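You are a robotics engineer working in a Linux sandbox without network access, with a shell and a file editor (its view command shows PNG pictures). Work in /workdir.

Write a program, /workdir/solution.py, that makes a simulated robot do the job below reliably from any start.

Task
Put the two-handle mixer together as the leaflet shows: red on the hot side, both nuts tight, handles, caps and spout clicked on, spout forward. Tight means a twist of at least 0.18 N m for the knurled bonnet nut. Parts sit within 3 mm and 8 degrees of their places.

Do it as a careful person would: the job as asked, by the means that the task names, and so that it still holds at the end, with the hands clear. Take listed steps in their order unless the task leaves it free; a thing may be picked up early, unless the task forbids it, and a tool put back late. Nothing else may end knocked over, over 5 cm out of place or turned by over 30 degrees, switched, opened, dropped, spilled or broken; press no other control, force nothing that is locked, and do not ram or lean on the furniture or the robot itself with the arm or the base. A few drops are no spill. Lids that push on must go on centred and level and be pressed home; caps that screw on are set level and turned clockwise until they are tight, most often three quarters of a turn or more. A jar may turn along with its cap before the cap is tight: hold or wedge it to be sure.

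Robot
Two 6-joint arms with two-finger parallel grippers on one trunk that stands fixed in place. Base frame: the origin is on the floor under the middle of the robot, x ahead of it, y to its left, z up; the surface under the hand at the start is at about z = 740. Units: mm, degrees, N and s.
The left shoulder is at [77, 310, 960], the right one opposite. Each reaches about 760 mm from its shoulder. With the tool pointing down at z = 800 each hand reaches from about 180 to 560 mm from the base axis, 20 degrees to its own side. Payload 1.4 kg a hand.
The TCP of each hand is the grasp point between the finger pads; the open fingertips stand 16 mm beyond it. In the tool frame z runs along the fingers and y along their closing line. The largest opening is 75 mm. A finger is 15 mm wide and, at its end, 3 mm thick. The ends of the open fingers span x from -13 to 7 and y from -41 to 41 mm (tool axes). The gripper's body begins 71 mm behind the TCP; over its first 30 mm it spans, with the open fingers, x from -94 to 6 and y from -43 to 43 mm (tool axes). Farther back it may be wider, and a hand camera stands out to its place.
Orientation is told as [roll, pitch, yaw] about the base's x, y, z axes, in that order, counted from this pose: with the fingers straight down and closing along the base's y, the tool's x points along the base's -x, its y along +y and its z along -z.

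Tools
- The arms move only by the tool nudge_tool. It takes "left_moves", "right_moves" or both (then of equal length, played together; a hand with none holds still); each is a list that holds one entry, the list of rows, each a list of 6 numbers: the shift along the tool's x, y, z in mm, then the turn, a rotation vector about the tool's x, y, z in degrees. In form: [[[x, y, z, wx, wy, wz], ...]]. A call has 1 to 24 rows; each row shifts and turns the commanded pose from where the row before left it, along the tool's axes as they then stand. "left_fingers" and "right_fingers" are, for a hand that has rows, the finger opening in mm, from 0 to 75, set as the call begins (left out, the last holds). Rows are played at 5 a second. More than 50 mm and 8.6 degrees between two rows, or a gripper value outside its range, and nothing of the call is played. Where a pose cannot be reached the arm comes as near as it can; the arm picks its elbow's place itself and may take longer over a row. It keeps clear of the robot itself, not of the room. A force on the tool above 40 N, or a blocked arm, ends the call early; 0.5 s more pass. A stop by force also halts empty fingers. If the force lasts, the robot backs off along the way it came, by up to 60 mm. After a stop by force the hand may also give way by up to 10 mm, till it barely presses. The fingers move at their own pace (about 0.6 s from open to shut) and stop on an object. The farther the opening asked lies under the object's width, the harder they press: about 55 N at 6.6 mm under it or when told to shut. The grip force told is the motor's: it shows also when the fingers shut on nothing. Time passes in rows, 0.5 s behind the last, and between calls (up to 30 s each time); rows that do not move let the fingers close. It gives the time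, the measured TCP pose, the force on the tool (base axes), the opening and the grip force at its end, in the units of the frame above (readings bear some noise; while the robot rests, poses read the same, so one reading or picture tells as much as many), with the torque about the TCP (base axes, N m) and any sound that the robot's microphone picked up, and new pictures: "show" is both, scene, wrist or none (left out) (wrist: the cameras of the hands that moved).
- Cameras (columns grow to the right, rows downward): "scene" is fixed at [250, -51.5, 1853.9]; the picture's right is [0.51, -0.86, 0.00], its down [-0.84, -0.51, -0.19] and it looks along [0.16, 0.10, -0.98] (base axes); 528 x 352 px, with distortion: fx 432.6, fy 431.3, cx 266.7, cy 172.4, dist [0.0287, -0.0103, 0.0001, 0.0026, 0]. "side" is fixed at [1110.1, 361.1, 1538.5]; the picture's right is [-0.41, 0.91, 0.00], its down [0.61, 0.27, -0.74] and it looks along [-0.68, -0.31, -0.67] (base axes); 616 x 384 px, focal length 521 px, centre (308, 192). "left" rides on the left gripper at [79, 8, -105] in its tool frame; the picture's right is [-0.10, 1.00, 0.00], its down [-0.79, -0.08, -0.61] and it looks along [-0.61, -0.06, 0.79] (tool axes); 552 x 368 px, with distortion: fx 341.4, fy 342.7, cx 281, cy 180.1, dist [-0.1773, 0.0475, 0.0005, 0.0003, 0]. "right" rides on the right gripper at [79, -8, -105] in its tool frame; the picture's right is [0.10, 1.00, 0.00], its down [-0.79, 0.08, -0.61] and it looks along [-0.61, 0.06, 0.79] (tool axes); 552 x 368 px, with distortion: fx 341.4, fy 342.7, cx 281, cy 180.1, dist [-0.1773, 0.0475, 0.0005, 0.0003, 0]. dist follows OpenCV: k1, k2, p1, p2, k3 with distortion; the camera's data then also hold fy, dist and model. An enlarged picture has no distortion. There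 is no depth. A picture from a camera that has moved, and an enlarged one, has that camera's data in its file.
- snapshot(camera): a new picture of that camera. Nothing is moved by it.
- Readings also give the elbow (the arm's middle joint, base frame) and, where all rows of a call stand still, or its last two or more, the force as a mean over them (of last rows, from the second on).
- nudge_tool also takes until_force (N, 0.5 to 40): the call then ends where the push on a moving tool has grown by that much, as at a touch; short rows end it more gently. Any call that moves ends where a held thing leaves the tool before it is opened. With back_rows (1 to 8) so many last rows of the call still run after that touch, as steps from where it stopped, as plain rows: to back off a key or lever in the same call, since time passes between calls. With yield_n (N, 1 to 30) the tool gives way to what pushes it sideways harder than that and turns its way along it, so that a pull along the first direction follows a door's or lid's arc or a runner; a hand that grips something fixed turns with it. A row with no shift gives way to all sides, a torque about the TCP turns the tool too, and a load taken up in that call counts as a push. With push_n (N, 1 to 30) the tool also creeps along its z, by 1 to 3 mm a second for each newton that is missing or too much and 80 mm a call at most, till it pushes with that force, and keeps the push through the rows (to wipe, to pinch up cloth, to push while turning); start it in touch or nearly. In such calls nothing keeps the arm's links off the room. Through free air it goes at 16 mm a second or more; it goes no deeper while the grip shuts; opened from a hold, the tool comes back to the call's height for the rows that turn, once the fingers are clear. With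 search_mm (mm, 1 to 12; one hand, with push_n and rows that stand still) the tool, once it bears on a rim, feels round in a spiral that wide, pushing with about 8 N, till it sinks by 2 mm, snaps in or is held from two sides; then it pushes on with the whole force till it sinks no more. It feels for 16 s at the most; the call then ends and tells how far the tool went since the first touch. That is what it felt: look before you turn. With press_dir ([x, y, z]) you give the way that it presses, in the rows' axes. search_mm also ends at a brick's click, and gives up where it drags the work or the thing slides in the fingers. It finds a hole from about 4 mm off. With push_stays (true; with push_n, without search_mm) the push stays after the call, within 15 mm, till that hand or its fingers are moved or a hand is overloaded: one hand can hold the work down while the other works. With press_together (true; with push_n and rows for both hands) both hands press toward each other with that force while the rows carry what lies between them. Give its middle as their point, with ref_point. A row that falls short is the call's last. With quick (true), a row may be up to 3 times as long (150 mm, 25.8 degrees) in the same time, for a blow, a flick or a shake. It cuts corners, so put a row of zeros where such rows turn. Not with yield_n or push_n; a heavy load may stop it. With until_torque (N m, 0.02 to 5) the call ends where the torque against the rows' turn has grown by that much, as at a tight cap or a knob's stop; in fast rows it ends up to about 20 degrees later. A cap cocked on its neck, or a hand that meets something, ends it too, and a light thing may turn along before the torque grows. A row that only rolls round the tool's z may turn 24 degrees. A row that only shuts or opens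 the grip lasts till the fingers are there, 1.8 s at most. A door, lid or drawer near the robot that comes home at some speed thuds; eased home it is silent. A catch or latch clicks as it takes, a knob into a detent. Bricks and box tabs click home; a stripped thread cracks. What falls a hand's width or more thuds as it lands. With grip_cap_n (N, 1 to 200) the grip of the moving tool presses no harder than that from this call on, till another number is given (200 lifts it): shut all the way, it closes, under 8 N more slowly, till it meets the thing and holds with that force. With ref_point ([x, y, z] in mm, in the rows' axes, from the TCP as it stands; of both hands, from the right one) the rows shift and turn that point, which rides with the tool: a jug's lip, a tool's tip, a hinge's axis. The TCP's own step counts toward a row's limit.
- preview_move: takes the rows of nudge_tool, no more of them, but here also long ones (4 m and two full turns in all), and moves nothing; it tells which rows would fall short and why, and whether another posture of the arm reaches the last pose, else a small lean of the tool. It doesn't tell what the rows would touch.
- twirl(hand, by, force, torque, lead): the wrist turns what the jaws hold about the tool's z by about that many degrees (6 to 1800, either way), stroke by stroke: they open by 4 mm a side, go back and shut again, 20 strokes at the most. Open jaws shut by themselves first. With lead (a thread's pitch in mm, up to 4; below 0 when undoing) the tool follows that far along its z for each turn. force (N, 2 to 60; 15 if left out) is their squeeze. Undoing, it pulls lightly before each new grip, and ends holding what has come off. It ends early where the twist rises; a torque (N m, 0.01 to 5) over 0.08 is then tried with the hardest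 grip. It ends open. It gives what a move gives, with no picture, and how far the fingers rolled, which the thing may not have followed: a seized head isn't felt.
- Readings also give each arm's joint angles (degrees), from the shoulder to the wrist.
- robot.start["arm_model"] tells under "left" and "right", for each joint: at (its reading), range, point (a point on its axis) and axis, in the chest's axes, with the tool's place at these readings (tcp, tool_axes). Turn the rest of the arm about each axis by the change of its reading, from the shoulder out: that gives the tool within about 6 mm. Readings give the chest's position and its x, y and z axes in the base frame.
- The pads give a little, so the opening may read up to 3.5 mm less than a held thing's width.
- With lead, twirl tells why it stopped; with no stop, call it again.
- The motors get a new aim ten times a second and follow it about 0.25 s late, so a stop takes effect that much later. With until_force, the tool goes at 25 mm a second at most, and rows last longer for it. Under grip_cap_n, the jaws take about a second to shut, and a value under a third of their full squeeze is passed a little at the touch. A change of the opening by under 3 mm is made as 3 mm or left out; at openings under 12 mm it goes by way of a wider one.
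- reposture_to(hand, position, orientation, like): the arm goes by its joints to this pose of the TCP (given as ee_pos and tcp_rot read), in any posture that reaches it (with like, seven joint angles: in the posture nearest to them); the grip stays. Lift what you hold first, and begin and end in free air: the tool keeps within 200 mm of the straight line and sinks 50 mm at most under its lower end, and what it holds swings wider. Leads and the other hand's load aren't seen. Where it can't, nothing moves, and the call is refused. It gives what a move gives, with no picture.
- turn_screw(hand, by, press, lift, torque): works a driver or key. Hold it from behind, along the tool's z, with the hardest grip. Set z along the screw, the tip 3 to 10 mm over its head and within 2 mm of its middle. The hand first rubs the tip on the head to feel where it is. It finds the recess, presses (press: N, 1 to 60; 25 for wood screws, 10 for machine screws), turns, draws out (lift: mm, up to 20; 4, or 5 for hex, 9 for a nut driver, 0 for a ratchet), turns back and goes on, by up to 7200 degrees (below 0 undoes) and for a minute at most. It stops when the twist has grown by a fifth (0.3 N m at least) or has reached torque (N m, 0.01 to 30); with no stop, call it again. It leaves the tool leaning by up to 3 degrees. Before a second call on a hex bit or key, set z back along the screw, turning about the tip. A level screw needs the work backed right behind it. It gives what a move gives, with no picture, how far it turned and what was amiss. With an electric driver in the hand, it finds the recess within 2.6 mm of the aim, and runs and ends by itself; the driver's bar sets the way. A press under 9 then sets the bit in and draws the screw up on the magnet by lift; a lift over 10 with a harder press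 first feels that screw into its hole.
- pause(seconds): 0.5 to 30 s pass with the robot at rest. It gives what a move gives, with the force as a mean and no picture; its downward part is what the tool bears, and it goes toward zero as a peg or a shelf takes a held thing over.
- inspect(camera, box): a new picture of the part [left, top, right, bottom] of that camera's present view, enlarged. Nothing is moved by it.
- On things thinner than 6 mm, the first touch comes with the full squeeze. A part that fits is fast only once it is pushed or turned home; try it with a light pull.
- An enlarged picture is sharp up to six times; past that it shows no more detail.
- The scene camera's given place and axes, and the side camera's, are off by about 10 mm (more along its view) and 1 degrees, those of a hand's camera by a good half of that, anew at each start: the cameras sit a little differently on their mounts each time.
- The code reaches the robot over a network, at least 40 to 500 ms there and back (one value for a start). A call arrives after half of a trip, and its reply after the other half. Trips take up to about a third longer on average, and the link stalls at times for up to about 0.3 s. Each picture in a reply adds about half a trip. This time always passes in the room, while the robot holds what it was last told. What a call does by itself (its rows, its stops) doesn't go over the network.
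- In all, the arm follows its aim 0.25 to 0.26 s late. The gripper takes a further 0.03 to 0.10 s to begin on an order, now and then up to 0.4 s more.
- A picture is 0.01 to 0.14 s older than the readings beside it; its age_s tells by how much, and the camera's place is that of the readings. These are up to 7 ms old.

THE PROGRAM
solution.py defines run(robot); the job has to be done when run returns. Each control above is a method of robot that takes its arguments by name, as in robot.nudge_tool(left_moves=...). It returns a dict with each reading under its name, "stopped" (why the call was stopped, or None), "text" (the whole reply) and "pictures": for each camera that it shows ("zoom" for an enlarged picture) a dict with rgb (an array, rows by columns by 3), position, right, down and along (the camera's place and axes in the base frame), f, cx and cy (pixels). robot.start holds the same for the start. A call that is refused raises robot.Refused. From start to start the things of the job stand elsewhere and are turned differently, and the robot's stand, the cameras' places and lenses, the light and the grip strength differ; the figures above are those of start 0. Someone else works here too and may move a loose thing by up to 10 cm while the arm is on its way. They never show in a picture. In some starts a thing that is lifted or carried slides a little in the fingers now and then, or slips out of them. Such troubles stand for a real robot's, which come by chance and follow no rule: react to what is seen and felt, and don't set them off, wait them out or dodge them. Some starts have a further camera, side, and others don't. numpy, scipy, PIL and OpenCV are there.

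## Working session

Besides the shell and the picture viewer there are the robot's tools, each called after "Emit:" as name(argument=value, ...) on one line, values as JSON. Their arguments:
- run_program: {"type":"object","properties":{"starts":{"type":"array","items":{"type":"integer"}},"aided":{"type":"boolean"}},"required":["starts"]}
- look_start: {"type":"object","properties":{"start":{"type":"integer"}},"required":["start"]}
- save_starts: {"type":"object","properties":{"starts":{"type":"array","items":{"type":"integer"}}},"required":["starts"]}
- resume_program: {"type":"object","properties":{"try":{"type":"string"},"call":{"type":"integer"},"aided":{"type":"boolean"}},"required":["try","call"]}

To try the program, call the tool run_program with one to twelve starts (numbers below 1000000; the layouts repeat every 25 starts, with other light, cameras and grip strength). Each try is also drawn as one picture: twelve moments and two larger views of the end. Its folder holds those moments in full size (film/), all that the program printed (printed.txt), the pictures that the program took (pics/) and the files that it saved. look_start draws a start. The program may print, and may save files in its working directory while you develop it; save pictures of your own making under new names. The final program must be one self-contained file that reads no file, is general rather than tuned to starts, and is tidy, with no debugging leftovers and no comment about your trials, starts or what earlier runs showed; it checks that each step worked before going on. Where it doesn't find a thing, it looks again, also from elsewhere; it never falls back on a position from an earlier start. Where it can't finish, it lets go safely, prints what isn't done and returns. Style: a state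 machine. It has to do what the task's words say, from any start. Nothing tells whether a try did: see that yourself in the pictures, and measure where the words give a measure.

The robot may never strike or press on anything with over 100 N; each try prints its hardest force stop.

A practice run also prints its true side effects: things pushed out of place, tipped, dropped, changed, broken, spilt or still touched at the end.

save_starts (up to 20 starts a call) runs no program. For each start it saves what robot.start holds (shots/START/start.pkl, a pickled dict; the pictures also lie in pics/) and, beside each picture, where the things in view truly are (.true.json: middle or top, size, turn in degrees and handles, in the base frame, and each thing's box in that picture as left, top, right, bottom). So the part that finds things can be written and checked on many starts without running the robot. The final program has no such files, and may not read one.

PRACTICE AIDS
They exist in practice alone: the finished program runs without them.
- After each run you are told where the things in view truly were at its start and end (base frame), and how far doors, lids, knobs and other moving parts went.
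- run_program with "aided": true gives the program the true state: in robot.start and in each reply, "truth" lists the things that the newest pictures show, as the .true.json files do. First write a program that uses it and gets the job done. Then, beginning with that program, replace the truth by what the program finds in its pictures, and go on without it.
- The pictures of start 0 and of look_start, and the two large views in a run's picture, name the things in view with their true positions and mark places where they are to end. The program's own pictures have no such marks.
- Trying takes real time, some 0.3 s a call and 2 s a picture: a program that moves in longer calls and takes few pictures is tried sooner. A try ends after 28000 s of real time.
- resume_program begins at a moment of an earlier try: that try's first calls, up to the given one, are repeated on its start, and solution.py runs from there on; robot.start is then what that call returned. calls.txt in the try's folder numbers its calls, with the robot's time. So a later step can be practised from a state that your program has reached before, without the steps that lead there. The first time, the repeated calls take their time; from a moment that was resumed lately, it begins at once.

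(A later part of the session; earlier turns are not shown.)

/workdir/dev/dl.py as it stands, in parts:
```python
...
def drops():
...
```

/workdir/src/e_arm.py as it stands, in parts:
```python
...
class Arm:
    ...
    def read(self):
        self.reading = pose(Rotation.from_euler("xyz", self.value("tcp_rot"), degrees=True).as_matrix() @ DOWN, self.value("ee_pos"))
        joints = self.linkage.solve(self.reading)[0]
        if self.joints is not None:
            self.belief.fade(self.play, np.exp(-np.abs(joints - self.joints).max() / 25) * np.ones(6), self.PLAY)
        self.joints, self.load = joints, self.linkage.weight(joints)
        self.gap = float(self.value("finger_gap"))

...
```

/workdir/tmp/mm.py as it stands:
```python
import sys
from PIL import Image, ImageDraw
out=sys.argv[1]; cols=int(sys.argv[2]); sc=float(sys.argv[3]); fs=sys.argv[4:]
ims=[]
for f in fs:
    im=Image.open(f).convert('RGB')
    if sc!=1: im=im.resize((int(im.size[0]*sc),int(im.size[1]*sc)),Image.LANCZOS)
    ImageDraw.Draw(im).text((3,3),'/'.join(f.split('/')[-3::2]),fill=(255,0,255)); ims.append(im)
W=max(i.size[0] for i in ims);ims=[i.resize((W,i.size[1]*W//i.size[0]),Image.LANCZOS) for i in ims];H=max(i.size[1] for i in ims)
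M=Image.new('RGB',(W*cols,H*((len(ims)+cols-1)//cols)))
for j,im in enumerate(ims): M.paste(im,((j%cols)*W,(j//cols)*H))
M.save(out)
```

```bash
cd /workdir && cat src/j_job.py dev/tail.py dev/b.sh dev/sub.py dev/dl.py tmp/f2.py
```

```text
# ---------------------------------------------------------------- the job

STEPS = [f"{side} {kind}" for kind in ("seat", "cartridge", "nut", "bell", "handle", "cap") for side in WELLS] + ["spout", "rod"]
VIEWS = [(0, 10, 300), (-40, 10, 260), (35, 30, 260), (-25, 30, 230), (40, 5, 250), (0, 0, 240)]


class Job:
    """The state machine: each state does one thing, checks it, and gives the next state."""

    def __init__(self, robot):
        self.robot, self.bench = robot, Bench(robot)
        self.surveyor, self.todo, self.troubles = Surveyor(self.bench), list(STEPS), Counter()
        self.fitter, self.studied = None, None

    def run(self, state):
        while state:
            try:
                state = state()
            except (Trouble, self.robot.Refused) as trouble:
                print(f"Trouble: {trouble}.")
                state = self.recover if state != self.give_up else None
        print("Not done: " + ", ".join(self.todo) + "." if self.todo else "The mixer is put together.")

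    def begin(self):
        for arm in self.bench.arms.values():
            self.bench.see_fingers(arm, arm.camera.first)
        return self.survey

    def survey(self):
        self.fitter = None
        self.surveyor.survey(self.todo)
        hauler = Hauler(self.bench)
        if not self.todo:
            return None
        if self.studied is None or hauler.ready and length(hauler.place - self.studied) > 80:
            return self.study
        return self.fetch if hauler.ready else self.haul

    def study(self):
        """Both hands look at the body from several sides, which shows the arms' errors."""
        bench, body = self.bench, self.bench.things["body"]
        for arm in bench.arms.values():
            bench.park(bench.other(arm))
            for yaw, lean, distance in VIEWS if self.studied is None else VIEWS[1:4]:
                choices = [(yaw * arm.side, more, distance) for more in range(lean, 50, 8)]
                picture = bench.view(arm, apply(body.T, 50 * UP), choices, 75)
                if picture:
                    bench.see([picture], body, 5 * STANDING)
        self.studied = Hauler(bench).place
        return self.survey

    def haul(self):
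        hauler = Hauler(self.bench)
        self.troubles["haul"] += 1
        if self.troubles["haul"] > 10:
            return self.give_up
        if hauler.place[0] > 365:
            hauler.draw_near()
        else:
            hauler.square_up()
        return self.survey

    def fetch(self):
        bench, name = self.bench, self.todo[0]
        if name not in bench.things:
            raise Trouble(f"the {name} is not to be seen")
        bench.see([bench.scene.close_up(bench.things[name].skin)], bench.things[name], 3 * STANDING)
        self.fitter = Fitter(bench, name)
        self.fitter.fetch()
        return self.offer

    def offer(self):
        self.fitter.offer()
        return self.insert

    def insert(self):
        self.fitter.insert()
        return self.fasten

    def fasten(self):
        fitter = self.fitter
        if fitter.kind.fastening == "press" and not (fitter.press() or fitter.press()):
            raise Trouble(f"the {fitter.part.name} does not snap on")
        if fitter.kind.fastening == "screw" and not fitter.screw():
            raise Trouble(f"the {fitter.part.name} does not get tight")
        return self.check

    def check(self):
        fitter = self.fitter
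        fitter.let_go(fitter.kind.width + 14)
        off = fitter.inspect()
        dbg('INSPECT', fitter.part.name, off)
        if off is None:
            raise Trouble(f"the {fitter.part.name} is not in its place")
        self.todo.pop(0)
        return self.survey

    def recover(self):
        step = self.todo[0] if self.todo else "end"
        self.troubles[step] += 1
        if self.troubles[step] > 4:
            return self.give_up
        fitter = self.fitter
        if fitter and fitter.arm and fitter.part.parent is fitter.arm:
            if fitter.held:
                fitter.arm.move(shift(z=30) @ fitter.arm.T, step=6)
                return self.offer
            self.bench.things.pop(fitter.part.name)
        for arm in self.bench.arms.values():
            self.bench.withdraw(arm)
        return self.survey

    def give_up(self):
        return None


def run(robot):
    job = Job(robot)
    job.run(job.begin)

# ================================================================ development only
import pickle,time,sys,os,base64,zlib
np.set_printoptions(precision=2,suppress=True,linewidth=200)
class Log:
    def __init__(s,robot):
        s.r=robot;s.log=[];s.start=robot.start;s.Refused=robot.Refused;s.n=globals().get('CALL0',0);s.t0=time.time()
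    def __getattr__(s,name):
        f=getattr(s.r,name)
        def g(**kw):
            r=f(**kw);s.n+=1
            if 'truth' in r: s.truth=r['truth']
            odd=[l for l in r['text'].split('\n') if l and not l.startswith(('clock','left_','right_','chest','left joints','right joints')) ] if name not in('inspect','snapshot') else []
            odd=[l for l in odd if 'picture' not in l.lower() and 'truth' not in l and 'stops so far' not in l]
            if odd: print('   [%d] %s:'%(s.n,name),' | '.join(odd)[:330])
            s.log.append((s.n,name,kw,{k:v for k,v in r.items() if k not in('pictures','text','truth')}))
            return r
        return g
LOG=None;VERBOSE=True
def dbg(*a): say('  ',*a)
def say(*a): print('%d'%LOG.n,*a,flush=True)
_locate=locate
def locate(picture,shape,expected,spread,blockers=(),**k):
    t=time.time();fit=_locate(picture,shape,expected,spread,blockers,**k);FITS.append((fit,blockers,expected,time.time()-t));return fit
FITS=[]
def overlay(picture,shape,T,blockers,name):
    im=cv2.resize(picture.raw,None,fx=1.5,fy=1.5,interpolation=cv2.INTER_CUBIC)
    for u in Outline(picture,shape,T,blockers).pixels: cv2.circle(im,tuple(int(v) for v in ((u+.5)*1.5-.5)*16),14,(255,0,255),-1,cv2.LINE_AA,4)
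    if picture.camera.parent: im=im[::-1,::-1]
    cv2.imwrite('v%04d_%s.jpg'%(LOG.n,name.replace(' ','_')),im[...,::-1])
_pinit=Picture.__init__
def pinit(s,data,camera): _pinit(s,data,camera);s.raw=np.ascontiguousarray(data['rgb']);s.data={k:v for k,v in data.items() if k!='rgb'};s.n=LOG.n
Picture.__init__=pinit
_fit=Bench.fit
def fit_(s,picture,thing,*a):
    globals()['SUR']=0;r=_fit(s,picture,thing,*a);TRIED.append('%s%s:%.2f%s'%(picture.camera.name[0],'z' if picture.focal[0]>500 else '',FITS[-1][0].score,'' if r and SUR<10 else '(%.0f%s)'%(SUR,'' if r else 'x')));return r
Bench.fit=fit_;TRIED=[]
_see=Bench.see
def see(s,pictures,thing,*a,**k):
    FITS.clear();TRIED.clear();before=thing.local;ok=_see(s,pictures,thing,*a,**k);n=len(pictures)
    if VERBOSE: say('  see',thing.name,'%.2f'%ok if ok else 'NO',' | '.join(' '.join(TRIED[i:i+n]) for i in range(0,len(TRIED),n)),'moved',untwist(inverse(before)@thing.local).round(1))
    for picture in pictures:
        T=inverse(picture.camera.T)@thing.T
        overlay(picture,thing.shape,T,s.blockers(picture,thing,T),picture.camera.name[0]+'_'+thing.name)
        with open('seen.pkl','ab') as f: pickle.dump(dict(n=picture.n,name=thing.name,ok=ok,score=ok,T=T,cam=picture.camera.T,data=picture.data,png=cv2.imencode('.jpg',picture.raw,[cv2.IMWRITE_JPEG_QUALITY,95])[1],
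            gap=picture.camera.parent.gap if picture.camera.parent else None,mount=picture.camera.local,parent=getattr(thing.parent,'name',None),others={n:t.T for n,t in s.things.items()}),f)
    return ok
Bench.see=see;SUR=0
_sur=Belief.surprise
def sur(s,*a): globals()['SUR']=_sur(s,*a);return SUR
Belief.surprise=sur
def state(arm,T=None,tag=''):
    W=arm.T;r=arm.link.readings
    say(tag,arm.name[0],'t',r['clock'],W[:3,3].round(1),'' if T is None else 'e %s %s'%((W[:3,3]-T[:3,3]).round(1),rotvec(W[:3,:3]@T[:3,:3].T).round(1)),'F',arm.value('contact_force'),'M',arm.value('wrist_torque'),'dq',(arm.linkage.solve(arm.command)[0]-arm.joints).round(1),'gap',arm.gap,arm.value('gripper_force'))
def truth(*names):
    for t in getattr(LOG,'truth',[]):
        if any(n in t['name'] for n in names): say('   truth',t['name'],t['centre'],t['yaw'],t['tilt'],t['foot_top_z'])
class _P(pickle.Pickler):
    def persistent_id(s,o):
        if o is LOG: return 'robot'
        if isinstance(o,Shape):
            for k,v in SHAPES.items():
                if v is o: return 'shape:'+k
        if isinstance(o,type) and o.__name__ in globals() and globals()[o.__name__] is o and o.__module__==Link.__module__: return 'class:'+o.__name__
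        if isinstance(o,np.ndarray) and o.dtype==np.float32 and o.ndim==3: return 'img:1:1'
        if isinstance(o,np.ndarray) and o.dtype==np.uint8 and o.ndim==3: return 'img:%d:%d'%o.shape[:2]
class _U(pickle.Unpickler):
    def persistent_load(s,p):
        k=p.split(':');return LOG if p=='robot' else SHAPES[k[1]] if k[0]=='shape' else globals()[k[1]] if k[0]=='class' else np.zeros((int(k[1]),int(k[2]),3),np.uint8)
def checkpoint(job,tag=''):
    with open('ck%d.pkl'%LOG.n,'wb') as f: _P(f).dump(job)
    say('==',tag)
def restore():
    import io
    job=_U(io.BytesIO(zlib.decompress(base64.b64decode(CKPT)))).load()
    b=getattr(job,'bench',job)
    b.things['body'].shape=BODY
    for c in ('green','teal'):
        if c in b.things: b.things[c].shape=tray_shape(c)
    if not isinstance(b.scene,Camera):
        b.link.heard=''
        for c,n in [(a.camera,a.name) for a in b.arms.values()]+[(b.scene,'scene')]:
            c.__class__=Camera;c.link=b.link;c.name=n;c.first=Picture(LOG.snapshot(camera=n)['pictures'][n],c)
    if getattr(job,'fitter',None): job.fitter.kind=KINDS[kind_of(job.fitter.part.name)]
    return job
def _wrap(name):
    f=getattr(Job,name)
    def g(s):
        s.next=name;s.bench.link.readings.pop('pictures',None)
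        checkpoint(s,'%s %s t=%.0f real=%.0f cpu=%.0f'%(name.upper(),s.todo[:1],s.bench.link.readings['clock'],time.time()-LOG.t0,time.process_time()))
        return f(s)
    setattr(Job,name,g)
for _n,_f in list(vars(Job).items()):
    if callable(_f) and _f.__code__.co_argcount==1 and not _n.startswith('_'): _wrap(_n)
_survey=Surveyor.survey
def survey(s,names):
    r=_survey(s,names);say('  body',Hauler(s.bench).place.round(1),{k:[p.tolist() for p in v] for k,v in r.items() if v},'missing',[n for n in names if n not in s.things]);return r
Surveyor.survey=survey
_tiles=Surveyor.tiles
def tiles(s):
    r=_tiles(s);cv2.imwrite('p%04d.jpg'%LOG.n,Plan(r,15).image[::-1,::-1,::-1].astype(np.uint8));return r
Surveyor.tiles=tiles
def resume(R):
    job=restore();job.run(getattr(job,job.next))
def aided_survey(b):
    rng=np.random.default_rng(0)
    for t in b.link.robot.start['truth']:
        n=t['name'];x,y,_=t['centre'];z=t['foot_top_z'][0];side='hot' if y>0 else 'cold';e=rng.normal(size=2)*3
        if n=='faucet body': b.add('body',body_shape(),flat(x+e[0],y+e[1],TABLE,t['yaw']),[6,6,0,0,0,2]);continue
        kind=next((k for k in SHAPES if k in n),None)
        if not kind: continue
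        if kind=='spout': x,y=apply(flat(x,y,0,t['yaw']),(0,36,0))[:2]
        z=TABLE+(TRAY_FLOOR if z>742 else 0)
        b.add(kind if kind in('spout','rod') else side+' '+kind,SHAPES[kind],flat(x+e[0],y+e[1],z,t['yaw']),[6,6,.3,1,1,3])
        if kind=='cartridge':
            c='green' if y>0 else 'teal';at=SOCKETS[c][side+' cartridge'];b.add(c,tray_shape(c),flat(x+e[0],y+e[1],TABLE,t['yaw'])@shift(-at[0],-at[1]),[6,6,0,0,0,2])
_run=globals().get('run')
def run(robot):
    globals()['LOG']=Log(robot);out=sys.stdout
    class Tee:
        def write(s,t):
            open('log.txt','a').write(t)
        def flush(s): pass
    sys.stdout=Tee()
    try: (globals().get('main') or (resume if 'CKPT' in globals() else _run))(LOG)
    finally:
        sys.stdout=out;lines=open('log.txt').read().split('\n')
        print('\n'.join(l[:160] for l in lines if l.startswith(('Trouble','Not done','The mixer')))[-1500:])
        pickle.dump(LOG.log,open('log.pkl','wb'));print('calls',LOG.n,'real %.0f s cpu %.0f'%(time.time()-LOG.t0,time.process_time()))
#!/bin/bash
# dev/b.sh [experiment.py] [run call]   -> development build
cd /workdir; cat src/*.py dev/tail.py > solution.py
[ -n "$1" ] && [ "$1" != "-" ] && cat "$1" >> solution.py
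if [ -n "$2" ]; then python3 - "$2" "$3" >> solution.py <<'P'
import sys,base64,zlib
print('CALL0=%s\nCKPT=%r'%(sys.argv[2],base64.b64encode(zlib.compress(open(f'/workdir/runs/{sys.argv[1]}/ck{sys.argv[2]}.pkl','rb').read())).decode()))
P
fi
python3 -c "import ast;ast.parse(open('/workdir/solution.py').read())"
def sub(p,*pairs):
    p='/workdir/'+p;s=open(p).read()
    for a,b in zip(pairs[::2],pairs[1::2]):
        assert s.count(a)==1,(p,a,s.count(a));s=s.replace(a,b)
    open(p,'w').write(s)
# offline data of deliberate drops
import pickle,glob,json,time,sys
from PIL import Image
exec(''.join(open(f).read() for f in sorted(glob.glob('/workdir/src/*.py'))))
np.set_printoptions(precision=2,suppress=True,linewidth=200)
class Cam:
    parent=None
    def __init__(s,T): s.T=T
def meta(run,n):
    f=zooms(run)[n];return f,json.load(open(f))
@cache
def zooms(run):
    ins=[n for n,name,kw,r in pickle.load(open(run+'/log.pkl','rb')) if name=='inspect']
    return dict(zip(ins,sorted(glob.glob(run+'/pics/*zoom.json'),key=lambda f:int(f.split('/')[-1].split('_')[0]))))
def pic(run,n,T):
    f,d=meta(run,n);d['rgb']=np.array(Image.open(f[:-4]+'png').convert('RGB'));p=Picture(d,Cam(T));p.raw=d['rgb'];return p
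def groups(run):
    L=pickle.load(open(run+'/log.pkl','rb'));G=[];cur=[]
    for n,name,kw,r in L:
        if name=='inspect' and kw['camera']=='scene' and kw['box'][2]-kw['box'][0] in(136,137,138,139,140,141,142,143,144,145,146,147,148,149,150,151,152,153,154,155,156,157,158,159,160,161,162,163,164) or name=='inspect' and kw['camera']=='scene' and cur and kw['box'][2]-kw['box'][0]==w:
            if cur and (kw['box'][2]-kw['box'][0]!=w or kw['box'][:2]<last):
                if len(cur)>8: G.append(cur)
                cur=[]
            w=kw['box'][2]-kw['box'][0];last=kw['box'][:2];cur.append(n)
        else:
            if len(cur)>8: G.append(cur)
            cur=[]
    return G+([cur] if len(cur)>8 else [])
def drops():
    for f in sorted(glob.glob('/workdir/runs/0*/drops.pkl')):
        run=f[:-10];G=groups(run)
        for d in pickle.load(open(f,'rb')):
            after=[g for g in G if g[0]>d['n0']+(8 if '035' in run else 0)]
            if not after: continue
            i=G.index(after[0]);k=kind_of(d['name']);c=[t for t in d['truth'] if k in t['name'] and t['centre'][2]>700]
            known=[T[:2,3] for n,T in d['things'].items() if kind_of(n)==k]
            c=[t for t in c if all(length(np.array(t['centre'][:2])-p)>12 for p in known)]
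            d['true']=min(c,key=lambda t:length(np.array(t['centre'][:2])-d['at'][:2])) if c else None
            d['run']=run;d['before']=G[i-1];d['after']=G[i];yield d
def shape_of(n): return BODY if n=='body' else tray_shape(n) if n in SOCKETS else SHAPES[kind_of(n)]
exec(open('dev/dl.py').read())
RESTS = {"seat": [0, 90], "cartridge": [0, 86], "nut": [0, 90, 180], "bell": [0, 95, 180], "handle": [0, 40, 86, 180],
         "cap": [0, 55, 90, 180], "spout": [90], "rod": [88]}
def rests(kind):
    return [rot((0, 0, yaw)) @ rot((0, tip, 0)) @ rot((0, 0, spin)) for tip in RESTS[kind]
            for yaw in range(0, 360, 15 if tip % 180 else 360) for spin in ((0, 180) if kind == "spout" else (0,))]
def oddness(plan):
    small=cv2.resize(plan.image.astype(np.uint8),None,fx=.5,fy=.5,interpolation=cv2.INTER_AREA)
    return ramp(length(plan.image-cv2.resize(cv2.medianBlur(small,41),plan.image.shape[1::-1])),25,60)
def about2(point,sigmas,R):
    lever = np.kron(np.eye(2),R.T)
    lever[:3, 3:] = np.radians(np.cross(np.eye(3), point))@R.T
    return lever @ np.diag(np.square(sigmas)) @ lever.T
def guesses(E,kind,near):
    shape=SHAPES[kind];E=cv2.resize(E.astype(np.float32),None,fx=.5,fy=.5,interpolation=cv2.INTER_AREA);out=[]
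    far=length(np.moveaxis(np.indices(E.shape),0,-1)*2+CORNER-near[:2]);w=1/(1+(far/400)**2)
    for R in rests(kind):
        pts=(shape.skin-shape.ball[0])@R.T;m=np.zeros((91,91),np.float32);m[tuple((pts[:,:2]/2).round().astype(int).T+45)]=1
        m=cv2.morphologyEx(m,cv2.MORPH_CLOSE,np.ones((3,3)));rim=cv2.dilate(m,np.ones((7,7)))-m
        sc=cv2.filter2D(E,-1,m/m.sum()-0.5*rim/rim.sum())*w
        sp=np.argwhere((sc==cv2.dilate(sc,np.ones((15,15))))&(sc>0.05));sp=sp[np.argsort(-sc[tuple(sp.T)])[:3]]
        out+=[(sc[tuple(s)],CORNER+2*s+.5,R,-pts[:,2].min()) for s in sp]
    return sorted(out,key=lambda g:-g[0])
ims=[];sel=[int(a) for a in sys.argv[1:]]
for i,d in enumerate(drops()):
    if sel and i not in sel: continue
    t0=time.time();kind=kind_of(d['name']);shape=SHAPES[kind]
    PB=[pic(d['run'],n,d['cam']) for n in d['after']];h=min(shape.ball[0][2],12)+3
    A,B=Plan([pic(d['run'],n,d['cam']) for n in d['before']],h),Plan(PB,h)
    E=oddness(B)*(0.3+0.7*ramp(length(A.image-B.image),20,50))
    G=guesses(E,kind,d['at']);res=[];back=inverse(d['cam'])
    bl=[(shape_of(n),back@T) for n,T in d['things'].items() if n!=d['name']]
    for sc,p,R,z in G[:45]:
        intray=any(c in d['things'] and (np.abs(apply(inverse(d['things'][c]),(*p,TABLE))[:2])<(108,118)).all() for c in SOCKETS)
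        mid=np.array([*p,TABLE+z+1+3.7*intray]);eye=d['cam'][:3,3];on=np.array([*p,TABLE+h]);mid=eye+(on-eye)*(mid[2]-eye[2])/(on[2]-eye[2])
        T=pose(R,mid-R@shape.ball[0]);P=max(PB,key=lambda q:q.shows(apply(back@T,shape.skin)).mean()-1e-4*length(q.project(apply(back,mid))-q.size/2))
        f=locate(P,shape,back@T,about2(shape.ball[0],[3,3,3,7,7,7],R)+.05*np.eye(6),[b for b in bl if length(b[1][:3,3]-(back@T)[:3,3])<160],count=300)
        res.append((f.score+0.3*sc,f.score,sc,d['cam']@f.T,P,f.T))
    res.sort(key=lambda r:-r[0]);top=[]
    for r in res:
        if all(length(r[3][:3,2]-q[3][:3,2])>.4 or length(r[3][:3,3]-q[3][:3,3])>15 for q in top): top.append(r)
    t=d['true']
    print(i,d['name'],t and t['tilt'],' | '.join('%.2f %.2f tilt %d az %d d %s'%(r[1],r[2],tilt(r[3]),bearing(r[3][:3,2]),int(length((lambda s:(s.min(0)+s.max(0))/2)(apply(r[3],shape.skin))[:2]-t['centre'][:2])) if t else '?') for r in top[:3]),'%.1fs'%(time.time()-t0),flush=True)
    if top:
        r=top[0];P=r[4];im=cv2.resize(P.raw,None,fx=2,fy=2,interpolation=cv2.INTER_CUBIC);U=Outline(P,shape,r[5],[]).pixels*2+.5
        for u in U: cv2.circle(im,tuple(int(v) for v in u*16),14,(255,0,255),-1,cv2.LINE_AA,4)
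        c=(U.min(0)+U.max(0))/2;s=max(np.ptp(U,axis=0).max()*.6,55);im=cv2.resize(cv2.getRectSubPix(im,(int(2*s),)*2,tuple(c)),(150,150),interpolation=cv2.INTER_AREA)
        cv2.putText(im,str(i),(2,12),0,.45,(255,255,0));ims.append(im)
ims+=[ims[0]*0]*(-len(ims)%9)
cv2.imwrite('tmp/a.png',np.concatenate([np.concatenate(ims[k:k+9],1) for k in range(0,len(ims),9)])[...,::-1])
```

```bash
cd /workdir && cp -r src tmp/src_037 && grep -h "missing" runs/036_*/log.txt | sed 's/.*missing//' | sort | uniq -c | sort -rn | head; grep -h "stroke" runs/036_*/log.txt | head -16; python3 - <<'E'
exec(open('dev/dl.py').read())
for i,d in enumerate(drops()):
    t=d['true'];print(i,d['run'][-9:],d['name'],d['at'].round(),t and (t['centre'],t['tilt'],t['foot_top_z']))
E
cat dev/x17.py; ls runs | tail -20
```

```text
    155  []
      7  ['hot bell', 'hot handle']
347    stroke 167 0.11 [-0.02 -2.26  0.11] 31.4
355    stroke 167 0.11 [ 0.43 -1.54 -0.76] 31.8
362    stroke 167 0.06 [ 0.13 -1.82  0.18] 31.6
369    stroke 167 0.08 [ 0.2  -2.14 -0.02] 31.5
377    stroke 167 0.11 [ 0.04 -2.57  0.77] 31.9
385    stroke 167 0.1 [ 0.76 -1.02  1.09] 31.4
392    stroke 102 -0.1 [ 0.31 -1.4   1.72] 32.0
454    stroke 167 0.07 [-0.51  0.61 -1.06] 31.4
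461    stroke 168 0.07 [-1.29  1.02 -0.34] 32.0
469    stroke 167 0.1 [-2.01  1.22 -1.31] 31.4
477    stroke 167 0.1 [-0.93  0.79 -1.11] 31.9
484    stroke 167 0.09 [-0.4   0.61 -1.44] 31.4
493    stroke 167 0.13 [-1.66  1.61 -0.87] 31.9
500    stroke 93 -0.12 [-1.27 -0.27 -1.15] 31.4
425    stroke 167 0.08 [ 0.58 -2.41 -1.29] 31.9
433    stroke 167 0.15 [ 1.41 -1.41 -0.7 ] 31.3
0 5_start14 spout [ 572. -318.  852.] ([502.0, -354.0, 759.0], 89, [742.0, 776.0])
1 5_start14 rod [540. 167. 830.] ([580.0, 140.0, 745.0], 87, [733.0, 757.0])
2 5_start14 hot seat [373. 111. 858.] ([369.0, 107.0, 745.0], 0, [740.0, 750.0])
3 5_start14 cold seat [ 438. -329.  785.] ([442.0, -330.0, 749.0], 0, [744.0, 754.0])
4 5_start14 hot cartridge [498. 213. 847.] ([497.0, 210.0, 806.0], 0, [775.0, 837.0])
5 5_start14 cold cartridge [ 533. -229.  848.] ([585.0, -249.0, 756.0], 82, [741.0, 772.0])
6 5_start19 spout [ 472. -302.  855.] ([430.0, -334.0, 756.0], 86, [729.0, 783.0])
7 5_start19 rod [520.  87. 831.] ([566.0, 62.0, 752.0], 96, [738.0, 766.0])
8 5_start19 hot seat [416. 154. 858.] ([431.0, 142.0, 749.0], 0, [744.0, 754.0])
9 5_start19 cold seat [ 408. -376.  859.] ([298.0, -657.0, 748.0], 90, [739.0, 757.0])
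10 5_start19 hot cartridge [382.  85. 845.] ([365.0, 67.0, 752.0], 82, [735.0, 770.0])
11 5_start19 cold cartridge [ 528. -308.  848.] ([469.0, -280.0, 759.0], 77, [738.0, 780.0])
12 35_start2 spout [ 542. -278.  855.] ([507.0, -262.0, 757.0], 95, [736.0, 777.0])
13 35_start2 rod [482. 120. 835.] ([526.0, 83.0, 745.0], 87, [733.0, 757.0])
14 35_start2 hot seat [386. 253. 837.] ([394.0, 251.0, 745.0], 0, [740.0, 750.0])
15 35_start2 cold seat [ 427. -307.  860.] ([432.0, -309.0, 749.0], 0, [744.0, 754.0])
16 35_start2 hot cartridge [587. 279. 800.] ([629.0, 289.0, 759.0], 103, [739.0, 779.0])
17 35_start2 cold cartridge [ 455. -177.  847.] ([449.0, -180.0, 775.0], 0, [744.0, 806.0])
18 5_start21 spout [ 447. -237.  837.] ([382.0, -312.0, 757.0], 98, [728.0, 785.0])
19 5_start21 rod [600. 114. 802.] ([571.0, 57.0, 752.0], 96, [738.0, 766.0])
20 5_start21 hot seat [402. 208. 792.] None
21 5_start21 cold seat [ 362. -258.  861.] None
22 5_start21 hot cartridge [595. 185. 827.] None
23 5_start21 cold cartridge [ 449. -231.  849.] None
24 35_start3 spout [ 526. -263.  853.] ([458.0, -212.0, 757.0], 89, [738.0, 776.0])
25 35_start3 rod [381.  50. 835.] ([418.0, 41.0, 745.0], 87, [735.0, 756.0])
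26 35_start3 hot seat [327. 148. 864.] ([331.0, 145.0, 745.0], 0, [740.0, 750.0])
27 35_start3 cold seat [ 386. -223.  861.] ([390.0, -220.0, 745.0], 0, [740.0, 750.0])
28 35_start3 hot cartridge [588. 283. 800.] ([547.0, 253.0, 756.0], 82, [737.0, 776.0])
29 35_start3 cold cartridge [ 500. -204.  845.] ([434.0, -244.0, 756.0], 82, [738.0, 774.0])
30 35_start5 spout [ 511. -242.  853.] ([424.0, -279.0, 755.0], 87, [731.0, 780.0])
31 35_start5 rod [481. 125. 829.] ([484.0, 76.0, 745.0], 87, [733.0, 757.0])
32 35_start5 hot cartridge [594. 285. 820.] ([629.0, 276.0, 759.0], 103, [739.0, 780.0])
33 35_start5 cold cartridge [ 518. -212.  850.] ([437.0, -226.0, 756.0], 82, [738.0, 775.0])
34 7_start14 hot nut [357. 197. 818.] None
35 7_start14 hot bell [370. 302. 829.] None
36 7_start14 hot handle [348. 349. 801.] None
37 7_start21 hot nut [366. 270. 807.] ([363.0, 270.0, 748.0], 0, [740.0, 757.0])
38 7_start21 cold nut [ 403. -264.  813.] ([426.0, -214.0, 748.0], 180, [740.0, 757.0])
39 7_start21 cold bell [ 297. -169.  819.] ([327.0, -107.0, 763.0], 95, [735.0, 790.0])
40 7_start21 hot handle [360. 169. 820.] ([425.0, 197.0, 764.0], 169, [744.0, 783.0])
41 7_start21 cold handle [ 320. -324.  832.] ([288.0, -309.0, 761.0], 85, [731.0, 791.0])
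42 37_start3 hot nut [316. 285. 815.] ([347.0, 231.0, 748.0], 180, [740.0, 757.0])
43 37_start3 cold nut [ 299. -306.  832.] None
44 37_start3 hot bell [359. 118. 812.] None
45 37_start3 cold bell [ 372. -200.  840.] None
46 37_start3 hot handle [372. 301. 845.] None
47 37_start9 hot nut [346. 219. 839.] ([364.0, 202.0, 748.0], 0, [740.0, 757.0])
48 37_start9 cold nut [ 322. -281.  804.] ([359.0, -280.0, 748.0], 0, [740.0, 757.0])
49 37_start9 hot bell [373. 278. 795.] ([392.0, 224.0, 763.0], 95, [725.0, 800.0])
50 37_start9 cold bell [ 336. -136.  813.] ([340.0, -144.0, 764.0], 0, [740.0, 789.0])
51 37_start9 hot handle [357. 258. 806.] ([322.0, 222.0, 761.0], 85, [731.0, 791.0])
52 37_start9 cold handle [ 331. -188.  816.] ([332.0, -192.0, 755.0], 0, [740.0, 771.0])

def main(R):
    job=Job(R);b=job.bench;job.begin();job.survey();job.study();job.surveyor.survey(job.todo)
    L,Rt=b.arms['left'],b.arms['right'];rng=np.random.default_rng(int(abs(R.start['left_ee_pos'][0])*10))
    def lagof(a): return untwist(inverse(a.command)@a.reading).round(1)
    spots=[pose(aim(0,0),(330,300,900)),pose(aim(-30,20),(480,200,880)),pose(aim(10,0),(260,400,950))]
    def tour(tag):
        out=[]
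        for T in spots: b.travel(L,T,rest=3);out.append(lagof(L))
        say('TOUR',tag,*out)
    tour('fresh')
    L.command=L.command@twist(np.array([8,-6,5,2,-2,1.]));tour('spoilt')
    r0=L.reading;t0=b.link.readings['clock'];L.anchor();say('ANCHOR moved',untwist(inverse(r0)@L.reading).round(1),'dt',b.link.readings['clock']-t0,b.link.readings['text'][:0]);tour('anchored')
    if rng.random()<2 and R.start['left_ee_pos'][0]:
      for yaw,lean,y,z in [(-22,35,30,815),(0,45,150,800),(-30,0,80,780),(-30,0,0,850),(-60,40,80,860),(-22,35,30,900),(-22,35,0,980),(0,20,300,800),(60,10,80,830),(-100,20,80,830)]:
        Ts=[pose(aim(yaw,lean),(x,y,z)) for x in range(360,120,-10)]
        cs=[L.command]+[L.command_for(T) for T in Ts]
        r=R.preview_move(left_moves=[[untwist(inverse(a)@c).round(3).tolist() for a,c in zip(cs,cs[1:])]])
        say('PREV',yaw,lean,y,z,'clear',b.clearance(L,Ts,50).round(0).astype(int).tolist(),'room',[int(L.room(T)) for T in Ts[::4]])
    b.park(L)
    data=[]
    for name in ['hot nut','cold nut','hot bell','cold bell','hot handle','cold handle','hot cap','cold cap','cold seat','hot cartridge','spout','rod']:
        try:
            job.surveyor.survey(job.todo);job.todo.remove(name)
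            if name not in b.things: continue
            part=b.things[name];b.see([b.scene.close_up(part.skin)],part,3*STANDING)
            f=Fitter(b,name);f.best_turn=lambda arm,grip:(0.0,0.0);f.fetch();arm=f.arm;other=b.other(arm);s=arm.side
            if name.startswith('hot') or name=='cold seat':
                b.travel(arm,pose(aim(-80*s,75),(330,70*s,980)),rest=2)
                mid=apply(part.T,part.shape.ball[0])
                for yaw,lean in ((80,50),(50,50)):
                    T=b.viewpoint(other,mid,yaw*s,lean,230)
                    b.travel(other,T,75,rest=3);pic=other.camera.close_up(part.skin,25)
                    b.see([pic],part,about(f.kind.tip*UP,SLIDING),0.15)
                b.park(other)
            at=np.array([rng.uniform(280,400),s*rng.uniform(100,380)])
            b.travel(arm,pose(aim(rng.uniform(-70,10)*s,rng.uniform(10,70)),(*at,740+f.kind.tip+rng.uniform(70,110))),rest=1)
            at=part.T[:3,3];arm.stay(5,fingers=70);b.things.pop(name);part.parent=None
            b.park(arm);n0=LOG.n;job.surveyor.tiles();n1=LOG.n;tr=list(LOG.truth)
            r=R.snapshot(camera='scene');tr=r['truth']
            key={'nut':'nut','bell':'bell','handle':'handle','cap':'cap','seat':'seat','cartridge':'cartridge','spout':'spout','rod':'rod'}[kind_of(name)]
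            c=[t for t in tr if key in t['name']];views=[]
            if c:
                t=min(c,key=lambda t:length(np.array(t['centre'][:2])-at[:2]));say('DROP',name,at.round(0),t['centre'],t['tilt'])
                ctr=np.array(t['centre'],float);a=L if ctr[1]>0 else Rt
                b.things['x']=Thing(b.belief,'x',Shape().turned([(50,0),(50,55)]),flat(*ctr[:2],TABLE),np.zeros(6))
                for yaw in (-45,45):
                    if b.view(a,ctr,[(yaw*k,lean,270) for k in (1,.5) for lean in (0,15,30,45)],75):
                        pic=a.camera.close_up(ctr+box((-55,-55,-15),(55,55,25)),0);views.append((LOG.n,a.camera.T,a.T))
                b.park(a);b.things.pop('x')
            data.append(dict(name=name,at=at,n0=n0,n=n1,truth=tr,cam=b.scene.T,views=views,things={k:v.T for k,v in b.things.items()}))
            pickle.dump(data,open('drops.pkl','wb'))
        except Trouble as e:
            print('Trouble',name,e)
            for a in b.arms.values():
                if b.carried(a): a.stay(4,fingers=70);p=b.carried(a);p.parent=None;b.things.pop(p.name)
                b.withdraw(a)
035_start14
035_start19
035_start2
035_start21
035_start3
035_start5
036_start14
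036_start15
036_start18
036_start2
036_start24
036_start3
036_start4
036_start5
036_start7
036_start9
037_start14
037_start21
037_start3
037_start9
```

```bash
cd /workdir && ls runs/036_start14/pics | head -5; ls start0/pics; python3 tmp/mm.py tmp/a.png 2 1 start0/pics/000_scene.png start0/pics/000_side.png runs/036_start3/pics/000_scene.png runs/036_start3/pics/000_left.png; grep -c . runs/036_start3/log.txt; grep "==" runs/036_start3/log.txt | head -24
```

```text
000_left.json
000_left.png
000_right.json
000_right.png
000_scene.json
000_left.json
000_left.png
000_right.json
000_right.png
000_scene.json
000_scene.png
000_side.json
000_side.png
737
0 == BEGIN ['hot seat'] t=0 real=0 cpu=1
0 == SURVEY ['hot seat'] t=0 real=1 cpu=1
16 == STUDY ['hot seat'] t=0 real=23 cpu=4
28 == SURVEY ['hot seat'] t=45 real=83 cpu=11
45 == HAUL ['hot seat'] t=48 real=118 cpu=15
98 == SURVEY ['hot seat'] t=116 real=278 cpu=18
115 == HAUL ['hot seat'] t=119 real=308 cpu=22
135 == SURVEY ['hot seat'] t=151 real=379 cpu=24
152 == STUDY ['hot seat'] t=154 real=402 cpu=28
155 == SURVEY ['hot seat'] t=171 real=420 cpu=30
172 == FETCH ['hot seat'] t=175 real=448 cpu=33
184 == OFFER ['hot seat'] t=197 real=486 cpu=34
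189 == INSERT ['hot seat'] t=205 real=516 cpu=37
202 == FASTEN ['hot seat'] t=220 real=551 cpu=38
202 == CHECK ['hot seat'] t=220 real=551 cpu=38
205 == SURVEY ['cold seat'] t=226 real=561 cpu=39
223 == FETCH ['cold seat'] t=232 real=586 cpu=43
235 == OFFER ['cold seat'] t=254 real=619 cpu=44
240 == INSERT ['cold seat'] t=263 real=646 cpu=47
255 == FASTEN ['cold seat'] t=280 real=681 cpu=48
255 == CHECK ['cold seat'] t=280 real=681 cpu=48
258 == SURVEY ['hot cartridge'] t=286 real=692 cpu=49
276 == FETCH ['hot cartridge'] t=292 real=715 cpu=52
288 == OFFER ['hot cartridge'] t=314 real=754 cpu=54
```

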